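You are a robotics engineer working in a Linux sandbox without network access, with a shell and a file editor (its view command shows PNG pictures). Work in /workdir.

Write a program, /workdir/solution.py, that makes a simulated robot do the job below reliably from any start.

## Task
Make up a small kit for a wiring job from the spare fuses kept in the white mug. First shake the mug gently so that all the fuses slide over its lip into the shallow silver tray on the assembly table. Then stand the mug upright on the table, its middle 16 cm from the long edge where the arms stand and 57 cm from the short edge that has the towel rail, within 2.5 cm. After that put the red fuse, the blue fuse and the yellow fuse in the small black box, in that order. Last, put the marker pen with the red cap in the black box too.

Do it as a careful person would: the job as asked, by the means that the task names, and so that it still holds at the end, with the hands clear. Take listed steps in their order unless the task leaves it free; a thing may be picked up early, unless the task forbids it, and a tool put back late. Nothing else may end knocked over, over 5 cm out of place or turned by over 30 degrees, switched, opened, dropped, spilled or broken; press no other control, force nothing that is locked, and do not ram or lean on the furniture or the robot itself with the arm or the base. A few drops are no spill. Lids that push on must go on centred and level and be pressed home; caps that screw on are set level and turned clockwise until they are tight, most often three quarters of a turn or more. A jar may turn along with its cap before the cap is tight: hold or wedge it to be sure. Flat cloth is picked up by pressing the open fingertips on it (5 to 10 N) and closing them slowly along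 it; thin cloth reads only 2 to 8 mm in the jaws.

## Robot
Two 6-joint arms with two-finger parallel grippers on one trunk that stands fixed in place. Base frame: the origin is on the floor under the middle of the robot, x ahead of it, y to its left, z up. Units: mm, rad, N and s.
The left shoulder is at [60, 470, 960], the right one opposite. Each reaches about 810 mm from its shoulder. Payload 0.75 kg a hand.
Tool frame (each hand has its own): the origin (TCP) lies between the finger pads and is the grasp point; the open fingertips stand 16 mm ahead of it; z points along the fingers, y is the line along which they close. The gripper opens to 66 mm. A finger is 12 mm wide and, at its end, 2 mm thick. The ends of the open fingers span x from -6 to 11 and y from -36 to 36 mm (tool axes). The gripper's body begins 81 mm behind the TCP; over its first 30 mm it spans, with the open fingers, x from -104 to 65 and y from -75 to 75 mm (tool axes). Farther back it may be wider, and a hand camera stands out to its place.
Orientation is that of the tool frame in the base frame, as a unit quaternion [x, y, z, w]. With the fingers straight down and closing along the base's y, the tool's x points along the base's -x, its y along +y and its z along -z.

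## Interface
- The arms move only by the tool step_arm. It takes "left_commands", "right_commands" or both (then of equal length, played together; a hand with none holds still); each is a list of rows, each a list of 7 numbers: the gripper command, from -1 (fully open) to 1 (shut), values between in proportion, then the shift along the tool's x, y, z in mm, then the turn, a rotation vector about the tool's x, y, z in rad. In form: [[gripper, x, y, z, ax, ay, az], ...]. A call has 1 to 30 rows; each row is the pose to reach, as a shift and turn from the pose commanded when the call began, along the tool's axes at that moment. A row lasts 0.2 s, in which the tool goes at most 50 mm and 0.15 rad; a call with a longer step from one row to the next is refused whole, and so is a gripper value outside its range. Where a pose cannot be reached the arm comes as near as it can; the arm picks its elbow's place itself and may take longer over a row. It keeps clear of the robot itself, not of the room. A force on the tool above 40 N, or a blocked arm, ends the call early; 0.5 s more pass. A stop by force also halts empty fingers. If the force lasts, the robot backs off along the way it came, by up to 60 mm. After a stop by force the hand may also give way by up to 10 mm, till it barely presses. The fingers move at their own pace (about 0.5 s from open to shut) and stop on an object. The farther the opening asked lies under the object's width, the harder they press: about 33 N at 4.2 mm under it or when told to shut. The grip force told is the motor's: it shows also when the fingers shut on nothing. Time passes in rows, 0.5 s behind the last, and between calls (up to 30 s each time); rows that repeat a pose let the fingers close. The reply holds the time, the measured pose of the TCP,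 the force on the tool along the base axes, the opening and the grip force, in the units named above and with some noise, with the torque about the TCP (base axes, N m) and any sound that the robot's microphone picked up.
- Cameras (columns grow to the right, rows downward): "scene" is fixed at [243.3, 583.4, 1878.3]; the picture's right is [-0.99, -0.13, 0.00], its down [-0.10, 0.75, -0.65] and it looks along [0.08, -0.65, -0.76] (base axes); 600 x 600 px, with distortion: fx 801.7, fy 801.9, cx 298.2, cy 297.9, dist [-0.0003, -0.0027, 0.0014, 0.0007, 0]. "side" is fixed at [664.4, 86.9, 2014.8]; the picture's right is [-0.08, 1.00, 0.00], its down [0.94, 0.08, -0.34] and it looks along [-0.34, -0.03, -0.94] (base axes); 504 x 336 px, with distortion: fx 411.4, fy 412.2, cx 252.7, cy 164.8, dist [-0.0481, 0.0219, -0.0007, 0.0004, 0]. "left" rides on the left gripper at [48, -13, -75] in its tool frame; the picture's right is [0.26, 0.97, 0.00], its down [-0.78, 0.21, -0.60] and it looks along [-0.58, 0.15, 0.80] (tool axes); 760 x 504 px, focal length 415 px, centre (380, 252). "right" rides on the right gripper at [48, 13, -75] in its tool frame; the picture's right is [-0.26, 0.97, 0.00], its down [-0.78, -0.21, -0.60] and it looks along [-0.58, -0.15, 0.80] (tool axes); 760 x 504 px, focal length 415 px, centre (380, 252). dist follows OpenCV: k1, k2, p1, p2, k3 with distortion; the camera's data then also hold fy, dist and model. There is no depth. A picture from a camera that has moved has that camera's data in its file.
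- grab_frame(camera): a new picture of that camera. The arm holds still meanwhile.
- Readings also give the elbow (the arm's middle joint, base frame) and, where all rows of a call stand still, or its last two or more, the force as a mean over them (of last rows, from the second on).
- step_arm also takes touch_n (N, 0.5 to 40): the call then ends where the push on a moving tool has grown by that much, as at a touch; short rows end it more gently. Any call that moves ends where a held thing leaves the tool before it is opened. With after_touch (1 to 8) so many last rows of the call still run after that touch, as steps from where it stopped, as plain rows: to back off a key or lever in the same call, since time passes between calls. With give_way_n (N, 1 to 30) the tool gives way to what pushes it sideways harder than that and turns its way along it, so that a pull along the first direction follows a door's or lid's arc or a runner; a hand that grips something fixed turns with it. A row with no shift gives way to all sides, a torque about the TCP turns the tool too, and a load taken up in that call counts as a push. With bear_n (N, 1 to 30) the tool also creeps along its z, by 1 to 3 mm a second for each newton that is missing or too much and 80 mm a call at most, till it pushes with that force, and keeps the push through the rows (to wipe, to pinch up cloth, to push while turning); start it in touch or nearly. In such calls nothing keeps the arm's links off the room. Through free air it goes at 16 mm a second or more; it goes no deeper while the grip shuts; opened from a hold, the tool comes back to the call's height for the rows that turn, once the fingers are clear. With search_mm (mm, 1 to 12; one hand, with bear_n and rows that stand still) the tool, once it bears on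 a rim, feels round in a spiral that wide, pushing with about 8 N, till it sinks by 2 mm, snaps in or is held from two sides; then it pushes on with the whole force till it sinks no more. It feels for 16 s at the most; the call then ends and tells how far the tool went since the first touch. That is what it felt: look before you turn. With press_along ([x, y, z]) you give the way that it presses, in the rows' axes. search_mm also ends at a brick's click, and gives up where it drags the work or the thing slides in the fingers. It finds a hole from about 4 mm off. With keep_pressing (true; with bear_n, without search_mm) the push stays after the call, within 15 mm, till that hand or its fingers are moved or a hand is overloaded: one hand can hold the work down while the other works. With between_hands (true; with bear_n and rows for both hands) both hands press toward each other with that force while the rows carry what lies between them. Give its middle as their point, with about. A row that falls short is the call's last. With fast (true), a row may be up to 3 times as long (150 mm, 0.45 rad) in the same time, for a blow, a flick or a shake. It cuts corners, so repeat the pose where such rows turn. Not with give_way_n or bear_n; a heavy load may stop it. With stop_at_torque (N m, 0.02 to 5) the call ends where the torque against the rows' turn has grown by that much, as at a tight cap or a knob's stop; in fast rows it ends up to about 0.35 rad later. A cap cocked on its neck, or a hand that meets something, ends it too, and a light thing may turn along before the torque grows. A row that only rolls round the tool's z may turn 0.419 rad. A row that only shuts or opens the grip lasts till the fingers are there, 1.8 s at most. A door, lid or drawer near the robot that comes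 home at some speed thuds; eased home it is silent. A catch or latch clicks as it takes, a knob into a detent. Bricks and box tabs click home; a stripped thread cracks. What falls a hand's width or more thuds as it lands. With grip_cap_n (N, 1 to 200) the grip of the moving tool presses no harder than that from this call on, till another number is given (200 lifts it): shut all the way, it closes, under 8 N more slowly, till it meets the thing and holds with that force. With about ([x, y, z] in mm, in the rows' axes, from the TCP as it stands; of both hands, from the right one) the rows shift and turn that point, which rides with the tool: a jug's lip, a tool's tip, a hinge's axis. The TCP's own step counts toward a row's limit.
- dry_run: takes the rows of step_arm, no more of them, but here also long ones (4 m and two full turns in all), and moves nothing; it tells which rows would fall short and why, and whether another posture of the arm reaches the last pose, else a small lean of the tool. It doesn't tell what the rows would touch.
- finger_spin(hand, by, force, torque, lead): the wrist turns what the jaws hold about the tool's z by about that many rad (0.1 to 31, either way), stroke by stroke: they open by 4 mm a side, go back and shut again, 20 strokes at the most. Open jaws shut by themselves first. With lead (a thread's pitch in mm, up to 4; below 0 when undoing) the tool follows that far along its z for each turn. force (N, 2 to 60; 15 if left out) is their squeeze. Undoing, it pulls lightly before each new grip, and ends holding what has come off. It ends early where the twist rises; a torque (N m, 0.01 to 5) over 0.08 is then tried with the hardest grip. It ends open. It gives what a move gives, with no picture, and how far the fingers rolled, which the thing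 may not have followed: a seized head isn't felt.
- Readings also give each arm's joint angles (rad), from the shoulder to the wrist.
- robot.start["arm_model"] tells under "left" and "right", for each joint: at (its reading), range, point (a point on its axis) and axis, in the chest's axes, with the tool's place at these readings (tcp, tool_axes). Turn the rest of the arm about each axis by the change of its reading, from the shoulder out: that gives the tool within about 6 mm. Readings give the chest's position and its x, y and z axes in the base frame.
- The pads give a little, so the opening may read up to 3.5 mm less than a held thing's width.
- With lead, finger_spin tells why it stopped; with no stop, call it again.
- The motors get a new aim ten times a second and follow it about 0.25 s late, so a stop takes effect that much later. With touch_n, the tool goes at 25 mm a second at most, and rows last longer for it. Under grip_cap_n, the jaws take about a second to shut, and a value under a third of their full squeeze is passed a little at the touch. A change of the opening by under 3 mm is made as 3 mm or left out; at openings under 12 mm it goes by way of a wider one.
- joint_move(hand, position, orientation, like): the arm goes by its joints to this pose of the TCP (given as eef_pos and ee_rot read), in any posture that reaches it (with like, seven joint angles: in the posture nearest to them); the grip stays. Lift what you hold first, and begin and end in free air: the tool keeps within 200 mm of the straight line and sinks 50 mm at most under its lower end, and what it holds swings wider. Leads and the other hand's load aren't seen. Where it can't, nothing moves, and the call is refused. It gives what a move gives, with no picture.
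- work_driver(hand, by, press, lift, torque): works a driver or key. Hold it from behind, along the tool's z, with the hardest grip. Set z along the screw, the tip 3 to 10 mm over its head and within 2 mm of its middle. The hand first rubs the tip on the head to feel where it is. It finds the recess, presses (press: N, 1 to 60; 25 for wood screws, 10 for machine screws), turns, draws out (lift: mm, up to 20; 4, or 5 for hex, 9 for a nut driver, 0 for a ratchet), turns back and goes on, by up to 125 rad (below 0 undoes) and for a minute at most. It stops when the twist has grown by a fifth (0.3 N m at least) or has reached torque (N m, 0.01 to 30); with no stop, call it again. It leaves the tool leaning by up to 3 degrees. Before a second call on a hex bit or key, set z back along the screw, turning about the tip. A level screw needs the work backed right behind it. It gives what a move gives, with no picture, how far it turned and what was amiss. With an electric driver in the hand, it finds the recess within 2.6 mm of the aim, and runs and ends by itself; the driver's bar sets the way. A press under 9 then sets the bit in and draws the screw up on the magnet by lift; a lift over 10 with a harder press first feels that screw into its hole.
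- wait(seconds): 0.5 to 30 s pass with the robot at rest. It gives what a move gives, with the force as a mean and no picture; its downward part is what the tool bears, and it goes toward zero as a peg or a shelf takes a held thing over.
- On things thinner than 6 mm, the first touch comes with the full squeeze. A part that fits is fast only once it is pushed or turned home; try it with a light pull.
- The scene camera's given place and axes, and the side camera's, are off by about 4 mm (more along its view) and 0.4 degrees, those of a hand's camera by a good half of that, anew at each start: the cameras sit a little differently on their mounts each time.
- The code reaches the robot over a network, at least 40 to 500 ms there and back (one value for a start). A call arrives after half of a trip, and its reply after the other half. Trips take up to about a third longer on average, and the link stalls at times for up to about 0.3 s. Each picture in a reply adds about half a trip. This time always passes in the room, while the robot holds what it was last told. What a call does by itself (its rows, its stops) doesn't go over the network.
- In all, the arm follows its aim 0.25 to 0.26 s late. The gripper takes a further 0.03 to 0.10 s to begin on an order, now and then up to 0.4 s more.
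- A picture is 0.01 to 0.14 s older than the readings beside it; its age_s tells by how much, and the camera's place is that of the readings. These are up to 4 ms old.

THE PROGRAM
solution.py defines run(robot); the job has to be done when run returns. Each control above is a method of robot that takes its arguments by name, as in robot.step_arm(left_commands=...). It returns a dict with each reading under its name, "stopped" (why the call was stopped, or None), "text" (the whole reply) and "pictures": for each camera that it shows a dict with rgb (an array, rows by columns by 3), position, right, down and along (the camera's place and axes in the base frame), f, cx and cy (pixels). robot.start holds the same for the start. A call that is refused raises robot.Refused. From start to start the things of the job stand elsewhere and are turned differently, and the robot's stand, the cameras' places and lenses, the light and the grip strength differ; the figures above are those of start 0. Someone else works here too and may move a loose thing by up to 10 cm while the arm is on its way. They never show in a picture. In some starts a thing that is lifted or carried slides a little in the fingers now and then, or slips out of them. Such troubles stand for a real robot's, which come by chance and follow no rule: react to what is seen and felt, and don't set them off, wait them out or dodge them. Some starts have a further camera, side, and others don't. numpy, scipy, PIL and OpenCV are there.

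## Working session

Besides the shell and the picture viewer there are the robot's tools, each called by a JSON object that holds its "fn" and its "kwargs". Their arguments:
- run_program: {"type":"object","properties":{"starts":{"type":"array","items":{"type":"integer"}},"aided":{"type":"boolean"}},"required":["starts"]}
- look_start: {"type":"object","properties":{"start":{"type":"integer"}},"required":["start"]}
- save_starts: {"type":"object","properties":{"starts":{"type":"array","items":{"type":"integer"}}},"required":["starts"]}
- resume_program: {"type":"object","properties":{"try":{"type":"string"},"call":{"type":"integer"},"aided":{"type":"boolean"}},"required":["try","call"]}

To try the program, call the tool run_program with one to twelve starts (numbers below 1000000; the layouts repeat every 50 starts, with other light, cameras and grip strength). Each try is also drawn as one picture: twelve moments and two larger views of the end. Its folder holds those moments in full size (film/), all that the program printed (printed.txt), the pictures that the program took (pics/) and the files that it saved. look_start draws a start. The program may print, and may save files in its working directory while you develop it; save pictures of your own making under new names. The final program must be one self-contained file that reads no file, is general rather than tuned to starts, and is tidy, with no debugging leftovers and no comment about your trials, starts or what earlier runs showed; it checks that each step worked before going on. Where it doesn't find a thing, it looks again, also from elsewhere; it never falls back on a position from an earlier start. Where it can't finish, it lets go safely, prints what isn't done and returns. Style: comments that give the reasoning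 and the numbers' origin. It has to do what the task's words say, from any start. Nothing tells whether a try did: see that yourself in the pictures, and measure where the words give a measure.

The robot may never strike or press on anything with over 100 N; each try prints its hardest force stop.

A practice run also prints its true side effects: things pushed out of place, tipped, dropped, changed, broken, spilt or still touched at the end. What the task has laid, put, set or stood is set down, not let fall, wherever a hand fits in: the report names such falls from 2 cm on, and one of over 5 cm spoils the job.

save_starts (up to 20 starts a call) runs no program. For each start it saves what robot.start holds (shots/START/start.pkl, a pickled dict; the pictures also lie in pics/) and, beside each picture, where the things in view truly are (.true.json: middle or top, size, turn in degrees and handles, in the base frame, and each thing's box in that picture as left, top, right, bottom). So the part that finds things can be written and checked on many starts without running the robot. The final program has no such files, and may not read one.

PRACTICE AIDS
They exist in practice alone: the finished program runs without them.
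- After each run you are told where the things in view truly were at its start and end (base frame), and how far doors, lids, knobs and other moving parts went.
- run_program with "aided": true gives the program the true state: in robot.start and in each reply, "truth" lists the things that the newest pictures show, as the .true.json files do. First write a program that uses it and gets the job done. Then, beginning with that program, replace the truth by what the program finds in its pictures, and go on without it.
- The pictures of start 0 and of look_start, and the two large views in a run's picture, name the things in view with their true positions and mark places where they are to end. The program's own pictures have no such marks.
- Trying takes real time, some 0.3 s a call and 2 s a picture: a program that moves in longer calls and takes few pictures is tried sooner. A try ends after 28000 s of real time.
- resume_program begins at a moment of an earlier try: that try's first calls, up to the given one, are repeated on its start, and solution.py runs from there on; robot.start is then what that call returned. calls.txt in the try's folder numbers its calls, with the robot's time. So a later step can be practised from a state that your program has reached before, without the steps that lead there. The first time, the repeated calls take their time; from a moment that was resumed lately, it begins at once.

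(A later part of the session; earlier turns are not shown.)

```bash
cd /workdir && sed -n 1,330p src/60_job.py
```

```text
# ----------------------------------------------------------------------------------- the job

FROM_LONG_EDGE, FROM_SHORT_EDGE = 160.0, 570.0
# True fits have a quality of about 0.8 and chance ones of 0.5. Less will do where a thing is expected.
SURE, FOUND, FAINT = 0.76, 0.64, 0.57
RISKY = 15.0    # the cost of a plan that all but touches something
# How far a hand's camera stands from a thing to find it, and how slanted it looks. The mug shows its
# handle best from aside; into the tray and the box one looks as steeply as the arm can.
SIGHTS = {"mug": (260, 43 * DEGREE), "tray": (260, 10 * DEGREE), "box": (260, 0), "pen": (250, 20 * DEGREE)}
# Something that a hand can do to a fuse, and the cost of getting at the wanted one that way.
Way = namedtuple("Way", "cost action arm name plan")


class Job:
    """The right hand fills the box; the mug goes to the hand that can pour it more easily.

    Each step is written as one go that starts from whatever state it finds and returns True once it
    has seen its result; `persist` repeats it after a setback.
    """

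    def __init__(self, robot):
        self.robot = robot
        self.left, self.right = self.arms = Arm(robot, "left"), Arm(robot, "right")
        self.things = {}           # the latest fit of everything that has been seen
        self.setbacks = 0          # within the present step
        self.tried = []            # what that step has tried so far
        self.mug_spot = None       # where the mug belongs, as the fixed camera sees it
        self.mug_goal = None       # the pose to set it down in, as the hand that holds it sees it
        self.drift = 0 * UP        # how far that hand's readings are off the fixed camera's
        self.stances = []          # those that the mug has gone through, to go back the same way
        self.slid = 0 * UP         # how far a hand has slid the tray from its place

    def persist(self, step, goes=30):
        self.setbacks, self.tried, troubled = 0, [], False
        for _ in range(goes):
            try:
                if troubled:
                    self.recover()
                troubled = False
                if step():
                    return True
            except (Setback, self.robot.Refused) as trouble:
                print("Setback:", trouble)
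                self.setbacks, troubled = self.setbacks + 1, True
        return False

    def recover(self):
        """Takes stock of what each hand still holds, and gets it out from among things."""
        for arm in self.arms:
            arm.set_opening(arm.opening, arm.force)
            if arm.held and arm.width < 3:
                place, axes = arm.load_pose()
                self.things[arm.held] = Fit(np.r_[place[:2], self.things[arm.held].place[2]], heading_of(axes[:, 0]))
                arm.held = None
            if not arm.held and arm.opening == 0 and arm.width > 2:
                arm.set_opening(arm.width + 10)
            stopped, arm.stopped = arm.stopped, False
            if stopped and arm.at[2] < 0.8:
                arm.fold()
            arm.withdraw()

    # Moving about

    def planner(self, arm, without=()):
        other = self.left if arm is self.right else self.right
        solids = hand_solids(other.place, other.axes)
        for name, fit in self.things.items():
            if name in PARTS and name not in (*without, arm.held, other.held):
                solids += solids_of(name, *pose_of(name, fit))
        return Planner(arm, solids, min(self.setbacks, 4))

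    def grasp(self, arm, name, without=()):
        return self.planner(arm, [name, *without]).grasp(name, self.things[name])

    def travel(self, arm, place, axes):
        if length(place - arm.place) > 15 or length(rotvec(arm.axes.T @ axes)) > 0.1:
            arm.follow(self.planner(arm).route(place, axes), 20 if arm.held else 35)

    def park(self, *arms):
        """In front of its shoulder and well over the table, a hand hides nothing from the fixed cameras."""
        for arm in arms:
            self.travel(arm, np.r_[300, arm.shoulder[1], TABLE + 240], tool_axes(0, np.pi / 2))

    def steer(self, arm, name, plan, stations):
        """Closes in on a planned pose at a thing, and returns that pose as corrected at each station."""
        place, axes = plan.place, rot(arm.tilt) @ plan.axes if name in LOOSE else plan.axes
        self.travel(arm, place + way_back(axes, plan.rise, stations[0] + 15), axes)
        if not arm.held:
            arm.set_opening(plan.opening)
        for station, doubt in zip(stations, (1, 0.4)):
            arm.way_out = place + way_back(axes, plan.rise, stations[0]), axes, plan.rise
            arm.line(place + way_back(axes, plan.rise, station), axes, 8)
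            view, last = arm.look(), self.things[name]
            if arm.held == "pen":
                load = place + axes @ arm.grip[0], axes @ arm.grip[1]
                self.check_grip(arm, view)
                place, axes = arm.holding_at(*load)
            # The hand's error changes with its posture, and most where it turns sideways for the mug.
            shift, lift = (15, 15) if name == "mug" and doubt == 1 else (9 * doubt, 1 + 4 * doubt)
            fit = refine(self.masked(view, name, arm.tilt), name, last, shift, 6 * DEGREE * doubt, lift,
                         tilt=(5 if name in FUSES else 2.5) * DEGREE * doubt)
            if name in FUSES and doubt == 1 and fit.quality < 0.85:    # from so near, the true pose fits to 0.9
                fit = max(fit, find_fuse(view, name, self.room_at(last.place)) or fit, key=lambda fit: fit.score)
            moved = length((fit.place - last.place)[:2]) > 5 + 30 * doubt
            if fit.seen < 0.2 and doubt < 1 and not moved:    # the fingers hide it by now
                break
            if moved or fit.quality < FAINT:
                raise Setback(f"the {name} isn't where it was")
            self.things[name], turn = fit, rotvec(pose_of(name, fit)[1] @ pose_of(name, last)[1].T)
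            if name in LOOSE and length(turn) > 18 * DEGREE:
                raise Surprise(f"the {name} lies otherwise than it seemed")
            place, axes = fit.place + rot(turn * UP) @ (place - last.place), rot(turn * UP) @ axes
        return place, axes

    # Finding things

    def room_at(self, place):
        """The space that a fuse here lies in: the tray, the box or the table's near strip."""
        edge = self.things["edge"]
        rooms = [room_in(name, self.things[name]) for name in SIZES]
        strip = Solid(edge.place + 130 * flat(edge.heading) + 50 * UP, (130, 1000, 50), axes=edge.axes)
        return next((room for room in rooms if gap(room, place) < 3), strip)

    def masked(self, view, name, tilt):
        """The view with all that may hide this thing covered. What is loose doesn't show the camera's
        tilt error, so the known `tilt` is taken out for it."""
        for arm in self.arms:
            if arm.held:
                view.cover(arm.place + arm.load_points() @ arm.axes.T)
        if name in LOOSE:
            view.level(tilt)
            for container in SIZES:
                hide_walls(view, container, self.things[container])
        if name in FUSES:
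            view.paint_over(FUSES[name], self.things[name].place)
        return view

    def view_from(self, arm, target, distance, slant):
        plan = self.planner(arm).viewpoint(target, distance, slant)
        self.travel(arm, plan.place, plan.axes)
        if not arm.held and arm.opening < OPEN:
            arm.set_opening(OPEN)
        return arm.look()

    def fixed_view(self, camera):
        return View(self.robot.grab_frame(camera=camera)["pictures"][camera])

    def fixed_views(self):
        self.park(*self.arms)
        return (self.fixed_view(camera) for camera in ("scene", "side") if camera in self.robot.start["pictures"])

    def sweep(self):
        """Views of the table's near strip from the hands, one after the other."""
        for arm, y in ((self.right, -350), (self.right, -150), (self.right, 50), (self.left, 250)):
            self.park(*(other for other in self.arms if other is not arm))
            yield self.view_from(arm, np.array([self.things["edge"].place[0] + 130, y, TABLE]), 380, 25 * DEGREE)

    def pick_out(self, view, name, around, spans, tilt=0 * UP):
        """Notes where a thing is within these spans in x and y, and tells whether it was there at all."""
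        headings = np.arange(0, 180 if name in SIZES else 360, 20 if name == "mug" else 10) * DEGREE
        height = TABLE + PEN_SIZE[2] / 2 if name == "pen" else TABLE
        tries = grid(*(np.arange(*span, 8) for span in spans), [height], headings) + [*around[:2], 0, 0]
        pixels = self.masked(view, name, tilt).pixels(tries[:, :3])
        tries = tries[((pixels > 0) & (pixels < view.open.shape[::-1])).all(axis=1)]
        if len(tries):
            fit = search(view, name, tries[:, :3], tries[:, 3])
            expected = name in self.things and length(fit.place - self.things[name].place) < 25
            if fit.quality > (FAINT if expected else FOUND) and fit.seen > 0.3:
                self.things[name] = fit
                return True
        return False

    def survey(self, *names):
        """Finds things anywhere on the near half of the table."""
        spans = (0, 400), (-640, 500)    # from the long edge in front of the robot, as far as a hand reaches
        for view in chain(self.fixed_views(), self.sweep()):
            names = [name for name in names if not self.pick_out(view, name, self.things["edge"].place, spans)]
            if not names:
                return
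        raise Setback(f"can't find the {names[0]}")

    def locate(self, arm, name):
        """Finds a thing with a hand's camera, and returns a view that has it in the middle. Someone may
        have moved it by 10 cm since it was last seen."""
        for _ in range(3):
            last = self.things[name]
            view = self.view_from(arm, last.place, *SIGHTS[name])
            if not self.pick_out(view, name, last.place, [(-128, 129)] * 2, arm.tilt):
                self.survey(name)
            elif length(self.things[name].place - last.place) < 40:
                arm.tilt = arm.tilt if name in LOOSE else self.things[name].tilt
                return view
        raise Setback(f"can't get a good look at the {name}")

    def fuses_in(self, container):
        """The names of the fuses that show in the tray or the box; their fits are noted."""
        view, names = self.locate(self.right, container), []
        view.level(self.right.tilt)
        hide_walls(view, container, self.things[container])
        for name in FUSES:
            fuse = find_fuse(view, name, room_in(container, self.things[container]))
            if fuse and fuse.quality > FOUND:
                self.things[name] = fuse
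                names.append(name)
        return names

    def topmost(self, lying):
        """Which of these fuses in the tray lies so high that it may hide another, if any."""
        heights = {name: self.things[name].place[2] - self.things["tray"].place[2] - FLOOR for name in lying}
        return max((name for name in lying if heights[name] > FUSE_BODY[2]), key=heights.get, default=None)

    def check_grip(self, arm, view):
        """Measures how the mug or the pen sits in the fingers: it droops, and it may slide."""
        name, (place, axes) = arm.held, arm.load_pose()
        guess = fit_of(place, axes)
        if name == "mug":
            guess = guess._replace(place=arm.place + rot(-guess.tilt) @ (place - arm.place))
        fit = refine(view, name, guess, 5, 4 * DEGREE, 4, 12 * DEGREE)
        if fit.quality > 0.5 and (name == "mug" or length(np.cross(fit.place - place, axes[:, 0])) < 10):
            arm.take_on(name, *(pose_of(name, fit) if name == "pen" else apparent_pose(arm.place, fit)))

    def get_bearings(self):
        """Finds the table's two edges and the things on it."""
        self.things["edge"] = edge = max(map(find_long_edge, self.fixed_views()), key=lambda fit: fit.quality)
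        self.survey("mug", "tray", "box", "pen")
        # No fixed camera shows the corner with the towel rail well; it lies somewhat left of the left
        # shoulder. It is found from above, and measured from so near that the hand's errors hardly count.
        place = edge.place + self.left.shoulder[1] * flat(edge.heading + np.pi / 2)
        self.travel(self.left, place + (-25, (90, 190, 10)[self.setbacks % 3], 240), tool_axes(5 * DEGREE, np.pi / 2))
        tries = grid(range(-40, 41, 5), range(-20, 441, 5), [0], np.arange(-6, 7, 2) * DEGREE) + [*place, edge.heading]
        far = search(self.left.look(), "corner", tries[:, :3], tries[:, 3], tilt=1.5 * DEGREE)
        guess = Fit(np.r_[far.place[:2], TABLE], edge.heading)
        if far.quality < FOUND or abs((far.place - edge.place) @ flat(edge.heading)) > 30:    # as the rail's corner is
            raise Setback("can't find the table's corner")
        self.travel(self.left, guess.place + (0, -30, 70), tool_axes(45 * DEGREE, np.pi / 2))
        corner, mug = refine(self.left.look(), "corner", guess, 15, 3 * DEGREE), self.things["mug"]
        if corner.quality < FOUND:
            raise Setback("the table's corner doesn't show from near")
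        out, along = flat(edge.heading), flat(edge.heading + np.pi / 2)
        off = ((FROM_LONG_EDGE - (mug.place - edge.place) @ out) * out
               + ((corner.place - mug.place) @ along - FROM_SHORT_EDGE) * along)
        # The two cameras' errors alone come to as much as 24 mm, so less is no sign of the mug being off.
        self.mug_spot = mug.place + off * ramp(length(off), 24, 34)
        return True

    # The mug

    def mug_shift(self):
        """How far the mug has to move. Its handle doesn't show from afar when it is in front of the
        mug, so the heading that was last known stands."""
        heading = self.things["mug"].heading
        self.survey("mug", "tray")
        mug = self.things["mug"] = self.things["mug"]._replace(heading=heading)
        # Part of the 25 mm allowed may be spent on keeping clear of the tray.
        offsets = grid(range(-12, 13, 3), range(-12, 13, 3), [0])
        tray = solids_of("tray", *pose_of("tray", self.things["tray"]))
        cost = crowding(tray, outline("mug"), self.mug_spot + offsets, np.eye(3), room=12) + (length(offsets) / 8) ** 2
        return self.mug_spot + offsets[cost.argmin()] - mug.place

    def mug_cost(self, arm, shift, to_pour):
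        """How hard it would be for this arm to take the mug, to pour if asked, and to set it down."""
        mug, twin = self.things["mug"], copy(arm)
        planner = Planner(twin, self.planner(arm, ["mug"]).solids)
        plan = planner.handle(mug)
        twin.place, twin.axes, twin.width = plan.place, plan.axes, 10
        twin.take_on("mug", *pose_of("mug", mug))
        cost = plan.cost + planner.path_cost(twin.joints(plan.place + shift, plan.axes)[None, None], 0)[0] / 4
        if to_pour:
            cost += planner.pour(upright_stance(mug.place + shift, mug.heading), self.things["tray"])[1]
        return cost

    def take_mug(self, shift, to_pour=False):
        """Lifts the mug by its handle and holds it over its place, `shift` away. Returns the arm."""
        arm, stood = min(self.arms, key=lambda arm: self.mug_cost(arm, shift, to_pour)), self.things["mug"].place
        self.locate(arm, "mug")
        if length((self.things["mug"].place - stood)[:2]) > 28:
            raise Setback("the mug has been moved")
        plan = self.planner(arm, ["mug"]).handle(self.things["mug"])
        place, axes = self.steer(arm, "mug", plan, (80, 40))
        mug = self.things["mug"]
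        if arm.press(place, axes, -axes[:, 2]) > 10:
            raise Setback("a finger didn't get through the handle")
        arm.set_opening(0)
        if not 5 < arm.width < 18:    # the handle is 9 to 12 mm thick
            raise Setback("the fingers missed the handle")
        seen, leaning = apparent_pose(arm.place, mug)
        arm.take_on("mug", seen, leaning)
        self.mug_goal, self.drift = (seen + shift, leaning), np.clip(mug.place - stood, -20, 20)
        self.stances, arm.way_out = [upright_stance(mug.place - self.drift, mug.heading)], None
        arm.line(arm.place + 60 * UP, axes, 6)
        self.check_grip(arm, arm.look())
        self.swing_mug(arm, upright_stance(mug.place - self.drift + shift, mug.heading), 12)
        del self.stances[0]
        return arm

    def swing_mug(self, arm, stance, pace, **options):
        places, axes = mug_poses(np.linspace(self.stances[-1], stance, 25)[1:])
        arm.follow(arm.joints(*arm.holding_at(places + self.drift, axes)), pace, **options)
        self.stances.append(stance)

    def set_mug_down(self, arm):
        """Swings the mug back by way of the stance that the shaking began from, and stands it up."""
        while len(self.stances) > 1:
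            earlier = self.stances[:-1][:2]
            self.swing_mug(arm, earlier[-1], 12)
            self.stances = earlier
        self.check_grip(arm, arm.look())
        place, axes = arm.holding_at(*self.mug_goal)
        arm.line(place + 30 * UP, axes, 8)
        arm.way_out = place + 50 * UP, axes, 0
        if arm.press(place - 8 * UP, axes) > 27:
            self.mug_goal = self.mug_goal[0] + 8 * flat(heading_of(place - self.things["tray"].place)), self.mug_goal[1]
            raise Setback("something is in the mug's way")
        arm.set_opening(0, force=4, rows=6)    # a slack grip lets it settle on its foot
        self.things["mug"] = Fit(np.r_[arm.load_pose()[0][:2], TABLE], heading_of(self.mug_goal[1][:, 0]))
        arm.held, arm.way_out = None, (arm.place - 80 * axes[:, 2], axes, 0)
        arm.set_opening(34)    # the inner finger is then halfway between the handle and the wall
        arm.withdraw()

    def tray_stays(self, arm, first):
        """Whether the tray's edges still show as in the first view, where the arm doesn't hide them."""
        view, first = self.fixed_view("scene"), copy(first)
        arm.hide_in(view)
        first.open = view.open
        pose = pose_of("tray", self.things["tray"])
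        before, now = (one.quality(SHAPES["tray"], *pose, 1.5)[0] for one in (first, view))
        return before - now < 0.22    # halfway from a true fit down to a chance one
```

```bash
cd /workdir && sed -n 330,602p src/60_job.py
```

```text
    def pour(self):
        """Shakes the mug out over the tray, as long as that is seen to stay put, and sets it down."""
        for arm in self.arms:
            if arm.held == "mug":
                self.set_mug_down(arm)
            elif arm.held:
                self.put(arm, "tray")
        if "shaken" in self.tried:
            self.park(self.left)
            lying = self.fuses_in("tray")
            missing, twice = [name for name in FUSES if name not in lying], self.tried.count("shaken") > 1
            # After a second shaking, one that doesn't show either lies under another or has bounced out.
            if not missing or (twice and self.topmost(lying)):
                return True
            if twice:
                self.fetch_fuse(missing[0])
                return False
        shift, first = self.mug_shift(), self.fixed_view("scene")
        arm = self.take_mug(shift, to_pour=True)
        stances, _ = self.planner(arm).pour(self.stances[-1], self.things["tray"])
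        self.swing_mug(arm, stances[0], 12)
        for stance in stances[1:]:
            if self.tried.count("alarm") < 3 and not self.tray_stays(arm, first):    # three in a row are false
                self.tried.append("alarm")
                raise Setback("the tray seems to have been moved")
            self.swing_mug(arm, stance, 4, wobble=6 * flat(stance[2]))
        self.tried.append("shaken")
        return False

    def stand_mug(self, within):
        """Checks that the mug stands within so many mm of its place, and stands it there if not.

        A miss under 25 mm comes from how the mug hangs in the fingers and tends to recur, so the next
        go aims past by half of it. Each go is also a risk, and has to be worth more than the last.
        """
        for arm in self.arms:
            if arm.held:
                self.set_mug_down(arm)
        shift = self.mug_shift()
        if length(self.mug_spot - self.things["mug"].place) < min(within + 2 * len(self.tried), 21):
            return True
        self.tried.append(shift * (length(shift) < 25))
        self.take_mug(shift + np.sum(self.tried, axis=0) / 2)
        return False

    # The box

    def take(self, arm, name, plan):
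        """Lifts a fuse or the pen."""
        place, axes = self.steer(arm, name, plan, (70, 30))
        if arm.press(place - 2 * UP, axes) > 9:
            raise Setback(f"a finger landed beside the {name} on something else")
        arm.set_opening(0, force=25 if name == "pen" else 15, rows=6)
        # The pads give by up to 3.5 mm. With a wall or a second fuse in them, the width is none of the thing's own.
        if not any(-3.6 < arm.width - width < 2 for width in WIDTHS[name]) or arm.width > plan.opening - 2:
            raise Setback(f"the fingers didn't close on the {name} alone")
        arm.take_on(name, *pose_of(name, self.things[name]))
        arm.withdraw()
        if arm.width < 3:
            raise Setback(f"the {name} slipped out")

    def put(self, arm, container):
        """Lays what the hand holds on the floor of the tray or the box."""
        name = arm.held
        if self.setbacks and self.tried[-1:] == ["put"]:
            self.locate(arm, container)
        self.tried.append("put")
        fit = self.things[container]
        plan = self.planner(arm).drop(container, fit, self.right.shoulder if container == "tray" else fit.place)
        rim = SIZES[container][2] - FLOOR
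        place, axes = self.steer(arm, container, plan, (rim + 40, rim + 14))
        # The pen may come to rest on a fuse that stands on edge, and a fuse on two flat ones.
        if arm.press(place - 4 * UP, axes) > (32 if name == "pen" else 22):
            raise Setback(f"the {name} didn't get down into the {container}")
        self.things[name], arm.held = fit_of(*arm.load_pose()), None
        self.tried.append("let go")
        arm.set_opening(plan.opening)
        if container == "box" and plan.opening < 20:    # a fuse left on edge would be in the pen's way: tip it over
            arm.line(arm.place + 10 * UP, axes, 5)
            arm.line(arm.place + np.copysign(16, (fit.place - place) @ axes[:, 1]) * axes[:, 1], axes, 5)
        arm.withdraw()

    def inward(self, name):
        """A shift of a fuse by its own length toward the tray's middle."""
        return 30 * flat(heading_of(self.things["tray"].place - self.things[name].place))

    def draw_out(self, arm, name, plan):
        """Draws a fuse away from the walls under the shut fingertips."""
        shift = self.inward(name)
        place, axes = self.steer(arm, name, plan._replace(opening=44), (70, 35))    # shut, they would hide it
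        arm.set_opening(0)
        if arm.width > 2:
            raise Setback(f"the fingers shut on something over the {name}")
        height = np.ptp(outline(name) @ self.things[name].axes[2])
        short, free = arm.press(place - FUSE_BODY[2] * UP, axes), arm.trail()
        if short > height + 9:
            raise Setback(f"the fingertips didn't get down to the {name}")
        if short > 3:    # on the tray's floor they would drag the tray along
            arm.line(arm.place - 7 * UP, axes, 4)    # that presses with some 7 N
        arm.line(arm.place + shift, axes, 4)
        arm.line(arm.place + 2 * UP, axes, 4, trail=free)
        arm.way_out = arm.place + way_back(axes, RISE, 70), axes, RISE
        arm.withdraw()

    def slide_tray(self, plan, shift):
        """Slides the tray by its wall with the right hand."""
        arm = self.right
        place, axes = self.steer(arm, "tray", plan, (70, 30))
        if arm.press(place, axes) > 8:
            raise Setback("a finger landed on the tray's rim")
        arm.set_opening(0, force=15, rows=6)
        if not 2 < arm.width < 6:
            raise Setback("the fingers missed the tray's wall")
        tray, start = self.things["tray"], arm.place
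        try:
            arm.line(start + shift, arm.axes, 5)
        finally:
            shift = (arm.place - start) * (1, 1, 0)
            self.things["tray"], self.slid = tray._replace(place=tray.place + shift), self.slid + shift
            arm.way_out = arm.place + way_back(axes, plan.rise, 70), axes, plan.rise
        arm.set_opening(plan.opening)
        arm.withdraw()

    def pull_tray(self, wanted):
        """Slides the tray as nearly by `wanted` as the things round it and the table's edge allow.
        Tells whether there was anything to gain."""
        arm, tray, edge = self.right, self.things["tray"], self.things["edge"]
        self.locate(arm, "pen")
        plan, staying = self.planner(arm).wall(tray, wanted), self.planner(arm, ["tray", *FUSES]).solids
        shifts = grid(range(-100, 101, 5), range(-100, 101, 5), [0])
        cost = length(shifts - wanted) / 10 + strain(arm.joints(plan.place + shifts, plan.axes))
        cost += 100 * ((tray.place + shifts - edge.place) @ flat(edge.heading) < 100)    # half its diagonal
        for way in (shifts / 2, shifts):
            cost += crowding(staying, outline("tray"), tray.place + way, rot(tray.heading * UP), room=8)
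            cost += crowding(staying, arm.points(plan.opening), plan.place + way, plan.axes, room=3)
        shift = shifts[cost.argmin()]
        worthwhile = length(wanted - shift) < length(wanted) - 15 and plan.cost < RISKY
        if worthwhile:
            self.slide_tray(plan, shift)
        return worthwhile

    def put_tray_back(self):
        """Slides the tray back the way it came, all but 12 mm, which keeps it off the mug."""
        if length(self.slid) < 25:
            return True
        self.locate(self.right, "tray")
        shift = -self.slid * (1 - 12 / length(self.slid))
        plan = self.planner(self.right).wall(self.things["tray"], shift)
        if plan.cost > 2 * RISKY:
            raise Setback("there is no safe hold on the tray")
        self.slide_tray(plan, shift)
        return False

    def fetch_fuse(self, name):
        """Looks for this fuse and goes at it, anew if a nearer look shows that it lies otherwise."""
        lying = self.fuses_in("tray")
        if name not in lying:
            name = self.topmost(lying) or name
        if name not in lying:
            self.find_lost(name)
        self.park(self.left)
        for _ in range(3):
            try:
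                return self.get_at(name, lying)
            except Surprise:
                for arm in self.arms:
                    arm.withdraw()
        raise Setback(f"can't make out how the {name} lies")

    def get_at(self, name, lying):
        """Takes this fuse; or, if it lies badly, does what makes it easiest to take next time.

        Each detour is priced by the handling that it adds: 4 to lay a neighbour aside, 6 for the left
        hand to pass a fuse on by way of the tray, and 9 to draw it clear, which is the least sure.
        """
        fit, ways = self.things[name], []
        offsets = {other: self.things[other].place - fit.place for other in lying if other != name}
        covered = sum(offset[2] > 3 and length(offset[:2]) < 25 for offset in offsets.values())
        nearer = (self.right.shoulder - fit.place) * (1, 1, 0)
        for arm, detour in ((self.right, 0), (self.left, 6)):
            plan = self.grasp(arm, name)
            ways.append(Way(plan.cost + detour + 10 * covered, self.take, arm, name, plan))
            if name not in lying or (ways[0].cost < 6 and not self.tried):
                continue
            # From 570 mm on the hand has to lean, and by 660 mm so far that the walls are mostly in its way.
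            too_far = length(nearer) > (660 if plan.cost < RISKY else 570)
            if arm is self.right and too_far and self.pull_tray(100 * nearer / length(nearer)):
                return
            for other in (other for other, offset in offsets.items() if length(offset) < 60):
                plan, then = self.grasp(arm, other), self.grasp(self.right, name, [other])
                ways.append(Way(plan.cost + then.cost + detour + 4, self.take, arm, other, plan))
            plan = self.planner(arm, [name]).fingertip(fit, self.inward(name))
            ways.append(Way(plan.cost + detour + 9, self.draw_out, arm, name, plan))

        def price(way):
            """A knock is worse than a detour, and what has been tried in vain is less promising."""
            return way.cost + max(way.plan.cost - RISKY, 0) + 4 * self.tried.count((way.action, way.arm, way.name))

        best = min((way for way in ways if way.plan.cost < 2 * RISKY), key=price, default=None)
        if not best:
            raise Setback(f"there is no safe way to get at the {name}")
        self.tried.append((best.action, best.arm, best.name))
        self.park(*(arm for arm in self.arms if arm is not best.arm))
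        best.action(best.arm, best.name, best.plan)

    def find_lost(self, name):
        """Looks for a fuse on the table: first where it was last known, then all along. Other things
        there have its colour too, so only a good fit counts."""
        last = self.things.get(name, self.things["tray"])
        for view in chain([self.view_from(self.right, last.place, 300, 20 * DEGREE)], self.sweep()):
            for other in ("pen", "box"):
                place, axes = pose_of(other, self.things[other])
                view.cover(place + outline(other) @ axes.T, 12)
            fit = find_fuse(view, name, self.room_at(self.things["edge"].place))
            if fit and fit.quality > SURE:
                self.things[name] = fit
                return
        raise Setback(f"can't find the {name}")

    def box_up(self, name):
        """Puts a fuse or the pen in the box, or checks that it is there."""
        for arm in self.arms:
            if arm.held:
                self.put(arm, "box" if arm is self.right and arm.held == name else "tray")
                return False
        self.park(self.left)
        boxed = self.fuses_in("box")
        if name in boxed:
            if self.tried:
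                return True
            self.tried.append("again")    # it came along with an earlier one, so it goes in once more, in its turn
        elif name in FUSES:
            self.fetch_fuse(name)
            return False
        else:
            self.locate(self.right, name)
            box, (place, axes) = self.things["box"], pose_of(name, self.things[name])
            ends = place + np.outer((-1, 1), axes[:, 0]) * PEN_SIZE[0] / 2
            # With an end on the rim, the pen would be 9 mm higher than that.
            if gap(room_in("box", box), ends).max() < 6 and ends[:, 2].max() < box.place[2] + BOX_SIZE[2] + 2:
                return True
        self.take(self.right, name, self.grasp(self.right, name))
        return False

    def clear_away(self):
        """Sets down whatever is still held, and takes both hands back."""
        self.recover()
        for arm in self.arms:
            if arm.held == "mug":
                self.set_mug_down(arm)
            elif arm.held:
                arm.press(np.r_[arm.place[:2], TABLE], arm.axes)
                arm.held, arm.way_out = None, (arm.place + 80 * UP, arm.axes, 0)
                arm.set_opening(arm.width + 10)
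                arm.withdraw()
        self.park(*self.arms)
        return True


def run(robot):
    job = Job(robot)
    steps = [("find the table's edges and the things", job.get_bearings),
             ("shake the fuses into the tray", job.pour),
             ("stand the mug at its place", partial(job.stand_mug, 14)),
             *[(f"put the {name} in the box", partial(job.box_up, name)) for name in FUSES],
             ("put the pen in the box", partial(job.box_up, "pen")),
             ("leave the tray at its place", job.put_tray_back),
             ("check that the mug still stands at its place", partial(job.stand_mug, 21))]
    while steps and job.persist(steps[0][1]):
        steps.pop(0)
    job.persist(job.clear_away, goes=3)
    print("Not done: " + "; ".join(what for what, _ in steps) if steps else "All done.")
```

```bash
cd /workdir && cat src/50_plans.py src/30_model.py
```

```text
# ---------------------------------------------------------------------------------- planning

# A pose of the tool, and how it is reached: along the tool's own axis, which keeps the goal in the
# camera's view, and straight down for the last `rise` mm.
Plan = namedtuple("Plan", "cost place axes opening rise")
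RISE = 20.0

# Ways to hold loose things: the line to close along, the middle of the hold, its width and its cost.
HOLDS = {**dict.fromkeys(FUSES, [((1, 0, 0), (0, 0, 0), 29, 0), ((0, 1, 0), (0, BLADE / 2, 0), 32, 0.7),
                                 ((0, 0, 1), (0, 0, 0), 16, 0)]),    # 8 mm thick, and it may lean
         "pen": [((0, 1, 0), (0, 0, 0), 18, 0)]}
WIDTHS = {**dict.fromkeys(FUSES, (29, 32, 8)), "pen": (17,)}
PAD = np.array([3.2, 0.0, 12.0])              # the middle of the last 8 mm of the pads (tool frame)


def way_back(axes, rise, distance):
    """The shift from a planned pose to where the tool is this far before it."""
    up = np.interp(distance, (0, rise, 5 * rise), (0, rise, 0))
    return up * UP - (distance - up) * axes[..., 2]


class Planner:
    """Chooses poses and paths for an arm among these solids. After a setback, `variety` adds random
    costs, so that the next go differs from the last."""

    def __init__(self, arm, solids, variety=0.0):
        self.arm, self.solids, self.variety = arm, solids, variety

    def cheapest(self, places, axes, cost, opening, rise=RISE, stops=(0, 8, 20, 45, 80), room=0.0):
        """The best of these poses, counting the worst that is met at the stops on the way to them.
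        A hand that leans on its back brings its housing down, by more if it is truly tilted."""
        points, stops = self.arm.points(opening, spare=22), [places + way_back(axes, rise, stop) for stop in stops]
        cost = cost + self.variety * RANDOM.random(len(places))
        cost = cost + np.max([strain(self.arm.joints(stop, axes)) for stop in stops], axis=0)
        best = Plan(np.inf, *[None] * 4)
        for few in np.array_split(np.argsort(cost), len(cost) // 300 + 1):
            if cost[few[0]] >= best.cost:
                break
            crowded = [crowding(self.solids, points, stop[few], axes[few], room) for stop in stops]
            total = cost[few] + np.max(crowded, axis=0)
            i = few[total.argmin()]
            best = min(best, Plan(total.min(), places[i], axes[i], opening, rise), key=lambda plan: plan.cost)
        return best

    def path_cost(self, joints, room):
        """The cost of each path in [path, step, joint]."""
        steps = joints.reshape(-1, 6)
        places, axes = self.arm.poses(steps)
        cost = strain(steps) + crowding(self.solids, self.arm.points(self.arm.width), places, axes, room)
        cost += crowding(self.solids, -HAND * UP[None], places, axes, 25, WRIST_RADIUS)    # low when the mug is tipped
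        cost = cost.reshape(joints.shape[:2])
        return cost.max(axis=1) + 3 * cost.mean(axis=1)

    def route(self, place, axes):
        """A path in joint angles to a pose, lifted from the shoulder as far as things are in the way."""
        share, rises = np.linspace(0, 1, 25)[:, None], np.array([0, 0.07, 0.15, 0.25, 0.4])
        path = self.arm.at + share ** 2 * (3 - 2 * share) * (self.arm.joints(place, axes) - self.arm.at)
        paths = path + np.multiply.outer(rises, np.sin(np.pi * share) * [0, -1, 0, 0, 0, 0])
        return paths[np.argmin(self.path_cost(paths, 15) + 4 * rises), 1:]

    def viewpoint(self, target, distance, slant):
        """A pose that shows the target over the fingertips, seen at about `slant` from the vertical."""
        ray = np.array([0, -0.2, 0.98]) @ self.arm.eye_axes
        turn, pitch, spin = grid(range(-90, 91, 15), range(30, 121, 6), range(-90, 91, 30)).T * DEGREE
        axes = tool_axes(heading_of(target - self.arm.shoulder) + turn, pitch) @ rot(np.outer(spin, UP))
        eyes = target - distance * axes @ ray
        cost = ((np.arccos(-(axes @ ray)[:, 2]) - slant) / 0.25) ** 2 + turn ** 2 + spin ** 2
        return self.cheapest(eyes - axes @ self.arm.eye, axes, cost, OPEN, stops=[0], room=25)

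    def grasp(self, name, fit):
        """Fingertips astride a fuse or the pen, as deep as its underside. A leaning tool reaches
        farther; tight jaws, a skew or a hold off the middle get past walls and neighbours."""
        (centre, frame), plans = pose_of(name, fit), []
        itself = [solid._replace(margin=3, weight=5) for solid in solids_of(name, centre, frame)]
        approach = Planner(self.arm, self.solids + itself, self.variety)
        bottom = (centre + outline(name) @ frame.T)[:, 2].min()
        for line_of_hold, middle, width, price in HOLDS[name]:
            closing, middle = frame @ line_of_hold, centre + frame @ middle
            slope = np.arcsin(closing[2])
            if abs(slope) > 50 * DEGREE:
                continue
            flip, skew, lean, slide, follow = grid((-90, 90), range(-42, 43, 7), range(-50, 51, 10), (-5, 0, 5),
                                                   (0, 1) if abs(slope) > 0.1 else [0]).T
            heading = heading_of(closing) + (flip + skew) * DEGREE
            axes = (rot(np.outer(follow * slope, flat(heading_of(closing) - np.pi / 2)))
                    @ tool_axes(heading, (90 - lean) * DEGREE))
            places = middle + slide[:, None] * flat(heading) - axes @ PAD
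            tips = (axes[:, 2] @ finger_corners(width, [0]).reshape(-1, 3).T).min(axis=1)
            places[:, 2] = max(bottom, middle[2] - abs(closing[2]) * width / 2 - 8) - tips
            cost = price + (skew / 12) ** 2 + (lean / 35) ** 2 + (slide / 7) ** 2 + ((1 - follow) * slope / 0.25) ** 2
            # Whatever else lies between the jaws would come along.
            jaws = grid((-2.5, 9), np.linspace(-1, 1, 11) * (width / 2 + 4), (8, 14))
            cost += np.maximum(crowding(self.solids, jaws, places, axes) - 5, 0)
            plans += [approach.cheapest(places, axes, cost + tight, width + 2 * clearance)
                      for clearance, tight in ((12, 0.5), (8, 0), (4, 1))]
        return min(plans, key=lambda plan: plan.cost)

    def fingertip(self, fit, shift):
        """Shut fingertips on top of a fuse, once it lies flat, where they can draw it along by `shift`."""
        turn, lean, x, y = grid(range(-90, 91, 15), range(0, 46, 5), (-7, 0, 7), (-5, 0, 5)).T
        axes = tool_axes(heading_of(fit.place - self.arm.shoulder) + turn * DEGREE, (90 - lean) * DEGREE)
        tips = fit.place + np.c_[x, y, 0 * x] @ fit.axes.T
        tips[:, 2] = fit.place[2] + (outline("red fuse") @ fit.axes[2]).min() + FUSE_BODY[2]
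        places = tips - axes @ (7, 0, 16)
        cost = (lean / 35) ** 2 + (x / 10) ** 2 + (y / 7) ** 2
        cost += 15 * ramp(lean, 38, 48)    # from 45 degrees on they slide off
        cost += crowding(self.solids, self.arm.points(0), places + shift, axes)
        cost += strain(self.arm.joints(places + shift + RISE * UP, axes))
        return self.cheapest(places, axes, cost, 0, room=3)

    def wall(self, tray, shift):
        """Fingertips astride a wall of the tray, where they can slide it by `shift`."""
        quarter, share, flip, lean = grid(range(0, 360, 90), np.linspace(-0.7, 0.7, 8), (-90, 90), range(0, 51, 10)).T
        rim = (flat(quarter * DEGREE) + share[:, None] * flat((quarter + 90) * DEGREE)) * (TRAY_SIZE - WALL) / 2
        axes = tool_axes(tray.heading + (quarter + flip) * DEGREE, (90 - lean) * DEGREE)
        places = tray.place + rim @ rot(tray.heading * UP).T + (TRAY_SIZE[2] - 12) * UP - axes @ PAD
        cost = (lean / 35) ** 2 + share ** 2 + strain(self.arm.joints(places + shift, axes))
        return self.cheapest(places, axes, cost, 22, rise=30)

    def drop(self, name, fit, toward):
        """A pose that lays what is held on the floor of the tray or the box, rather near `toward`."""
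        arm, floor = self.arm, fit.place + FLOOR * UP
        if arm.held == "pen":    # longer than the box: 42 degrees leave it 5 mm to each wall
            turn, dip = grid((-138, -42, 42, 138), range(-12, 13, 4)).T
            lying = rot(np.outer(fit.heading + turn * DEGREE, UP)) @ rot(np.outer(dip * DEGREE, [0, 1, 0]))
            places, axes = arm.holding_at(floor, lying)
            cost, floor = (dip / 5) ** 2, floor + 12 * UP    # just clear of the fuses that lie flat
        else:
            x, y, turn, lean = grid(range(-36, 37, 9), range(-36, 37, 9), range(-105, 106, 15), range(0, 61, 15)).T
            axes = tool_axes(heading_of(floor - arm.shoulder) + turn * DEGREE, (90 - lean) * DEGREE)
            spots = floor + np.c_[x, y, 0 * x] @ rot(fit.heading * UP).T
            places = spots - axes @ arm.grip[0]
            cost = 8 * (1 - (axes @ arm.grip[1])[:, 2, 2] ** 2) + length(spots - toward) / 40
            cost += 100 * (gap(room_in(name, fit), spots + 50 * UP) > -20)
        lowest = np.vstack([arm.load_points(), finger_corners(arm.width, [0]).reshape(-1, 3)])
        places[:, 2] = floor[2] - (axes[:, 2] @ lowest.T).min(axis=1)
        cost += 0.2 * length(arm.joints(places, axes) - arm.at)
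        return self.cheapest(places, axes, cost, arm.width + 8, 200, room=0 if arm.held == "pen" else 7)

    def handle(self, mug):
        """One finger through the mug's handle and one outside it, so that the lip stays free and a
        mug that slides still hangs on a finger."""
        side, pitch = grid((-90, 90), (24, 30, 38, 46)).T * DEGREE
        axes = tool_axes(mug.heading + side, pitch)
        # This height leaves the wedge of the inner finger as much room above as below: 7 mm, or 4 if steep.
        places = mug.place + 72 * flat(mug.heading) + np.outer(60 - pitch / DEGREE / 6, UP) - 2 * axes[..., 2]
        return self.cheapest(places, axes, (pitch / DEGREE - 30) ** 2 / 60, 30, rise=0)

    def pour(self, stance, tray):
        """The stances from which to shake the mug over the tray, coming from `stance`.

        The lip hangs 35 mm short of the tray's middle, since the fuses slide on by about as much,
        and goes to and fro along the tray, so that they don't land in a heap.
        """
        way, spin = grid(stance[2] / DEGREE + np.arange(-120, 121, 10), range(-30, 31, 10)).T * DEGREE
        lips, sway = (tray.place - 35 * flat(way))[:, :2], 14 * flat(tray.heading)[:2]
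        stances = np.stack([np.c_[lips + (-1) ** i * sway, way, spin, np.full(len(way), tilt)]
                            for i, tilt in enumerate(SHAKE_TILTS)], axis=1)
        path = np.concatenate([np.linspace(stance, stances[:, 0], 10, axis=1), stances[:, 1:]], axis=1)
        joints = self.arm.joints(*self.arm.holding_at(*mug_poses(path.reshape(-1, 5)))).reshape(len(way), -1, 6)
        cost = (self.path_cost(joints, 0) + 20 * (abs(np.diff(joints, axis=1)).max(axis=(1, 2)) > 0.8)
                + (spin / 0.4) ** 2 + 3 * np.sin(way - tray.heading) ** 2
                + 9 * ramp(joints[..., 2].min(axis=1), 1.2, 0.6) ** 2)    # the load adds to the friction
        return stances[cost.argmin()], cost.min()


# The mug's wall is level at 90 degrees, and by 130 even a fuse that doesn't hop slides down it.
SHAKE_TILTS = np.array([84, 98, 106, 114, 122, 130]) * DEGREE


def mug_poses(stances):
    """Poses of the mug for stances, which are rows of: x and y of the lip's lowest point, the heading
    to pour along, the handle's turn from the top, and the tilt. The mug stays just over the tray's rim."""
    x, y, way, spin, tilt = np.transpose(stances)
    axes = tool_axes(way, tilt - np.pi / 2)
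    height = TABLE + TRAY_SIZE[2] + 13 + MUG_HEIGHT * np.maximum(np.cos(tilt), 0) + 15 * ramp(tilt, 1.6, 1.2)
    return np.c_[x, y, height] - axes @ (MUG_RADIUS, 0, MUG_HEIGHT), axes @ rot(np.outer(np.pi + spin, UP))


def upright_stance(place, heading):
    return np.r_[(place - MUG_RADIUS * flat(heading))[:2], wrap(heading - np.pi), 0, 0]


# ------------------------------------------------------------- what the hand must keep clear of


def walls(size):
    """The four walls of a tray, thickened outward so that no finger slips through unnoticed."""
    outs = [flat(quarter * np.pi / 2) for quarter in range(4)]
    return [Solid(out * (size / 2 - WALL + 4) + size / 2 * UP, np.where(abs(out) > 0.5, 4, size / 2), 5, 10)
            for out in outs]


SIZES = {"tray": TRAY_SIZE, "box": BOX_SIZE}
PARTS = {
    **{name: [Solid(0 * UP, FUSE_BODY / 2 - 0.5, 3, 5), Solid((0, 16, 0), (11.5, BLADE / 2, 3.5), 3, 5)]
       for name in FUSES},
    "tray": walls(TRAY_SIZE),
    "box": walls(BOX_SIZE),
    "mug": [Solid(UP * MUG_HEIGHT / 2, UP * MUG_HEIGHT / 2, 18, 30, MUG_RADIUS),
            Solid((58, 0, 48), (19, 7, 37), 18, 30)],
    "pen": [Solid(0 * UP, PEN_SIZE / 2, 16, 20)],    # a knock may roll it off the table
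    # The table, a little sunk since fingertips may touch it, and the other tools and parts, which
    # stand from 290 mm behind its edge on and are up to 150 mm tall.
    "edge": [Solid((0, 0, -110), (2000, 2000, 100), 5, 20), Solid((590, 0, 50), (300, 2000, 100), 10, 4)],
}


def pose_of(name, fit):
    """The pose that a fit stands for. The round pen's roll about its own axis means nothing."""
    if name == "pen":
        along = fit.axes[:, 0]
        return fit.place, rot(heading_of(along) * UP) @ rot([0, -np.arcsin(along[2]), 0])
    return fit.place, fit.axes if name in FUSES else rot(fit.heading * UP)


def apparent_pose(tcp, fit):
    """A standing thing's pose with the lean that the hand's tilt error lends it."""
    return tcp + rot(fit.tilt) @ (fit.place - tcp), fit.axes


def fit_of(place, axes):
    tilt = np.cross(UP, axes[:, 2])
    tilt *= np.arctan2(length(tilt), axes[2, 2]) / (length(tilt) + 1e-9)
    return Fit(place, heading_of(rot(-tilt) @ axes[:, 0]), tilt)


def room_in(name, fit):
    """The space over the floor of the tray or the box, 100 mm high."""
    return Solid(fit.place + (FLOOR + 50) * UP, np.r_[SIZES[name][:2] / 2 - WALL, 50], axes=rot(fit.heading * UP))


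def hide_walls(view, name, fit):
    """Covers those walls of the tray or the box that stand between the camera and its floor."""
    size = SIZES[name]
    for quarter in range(4):
        out, along = flat(quarter * np.pi / 2), flat((quarter + 1) * np.pi / 2)
        corners = grid(abs(out) @ size / 2 - [0, WALL], np.array([-1, 1]) * (abs(along) @ size / 2), (0, size[2]))
        frame = rot(fit.heading * UP) @ np.c_[out, along, UP]
        if (view.eye - fit.place) @ frame[:, 0] > corners[:, 0].min():
            view.cover(fit.place + corners @ frame.T, 3)


def hand_points(opening, spare):
    """Points on the fingers, their rail, the wrist, and the housing on the hand's back, which is
    made larger by `spare` (tool frame)."""
    return np.vstack([finger_corners(opening, (0, 5, 10, 16, 23, 31, 42, 50, 58, 72)).reshape(-1, 3),
                      grid((-30, 33), range(-75, 76, 25), (-72, -105)), grid((-35, 35), (-35, 35), (-150, -200)),
                      grid(np.linspace(-104 - spare, -46, 4), (-25, 0, 25), (-88 + spare / 2, -130))])


def hand_solids(place, axes):
    """A hand as something for the other one to keep well away from."""
    return [Solid(place + axes @ middle, half, 45, 30, 0, axes)
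            for middle, half in (((0, 0, -28), (25, 50, 44)), ((-20, 0, -140), (85, 75, 68)))]


def solids_of(name, place, axes):
    return [part._replace(middle=place + axes @ part.middle, axes=axes) for part in PARTS[name]]


def crowding(solids, points, places, axes, room=0.0, radius=0.0):
    """Cost of having balls of this radius at these points, for each pose; `room` widens all margins."""
    points = np.float32(places[:, None] + points @ np.swapaxes(axes, -1, -2))
    cost = np.zeros(len(places))
    for solid in solids:
        cost += solid.weight * np.maximum(1 - (gap(solid, points).min(axis=1) - radius) / (solid.margin + room), 0) ** 2
    return cost
```

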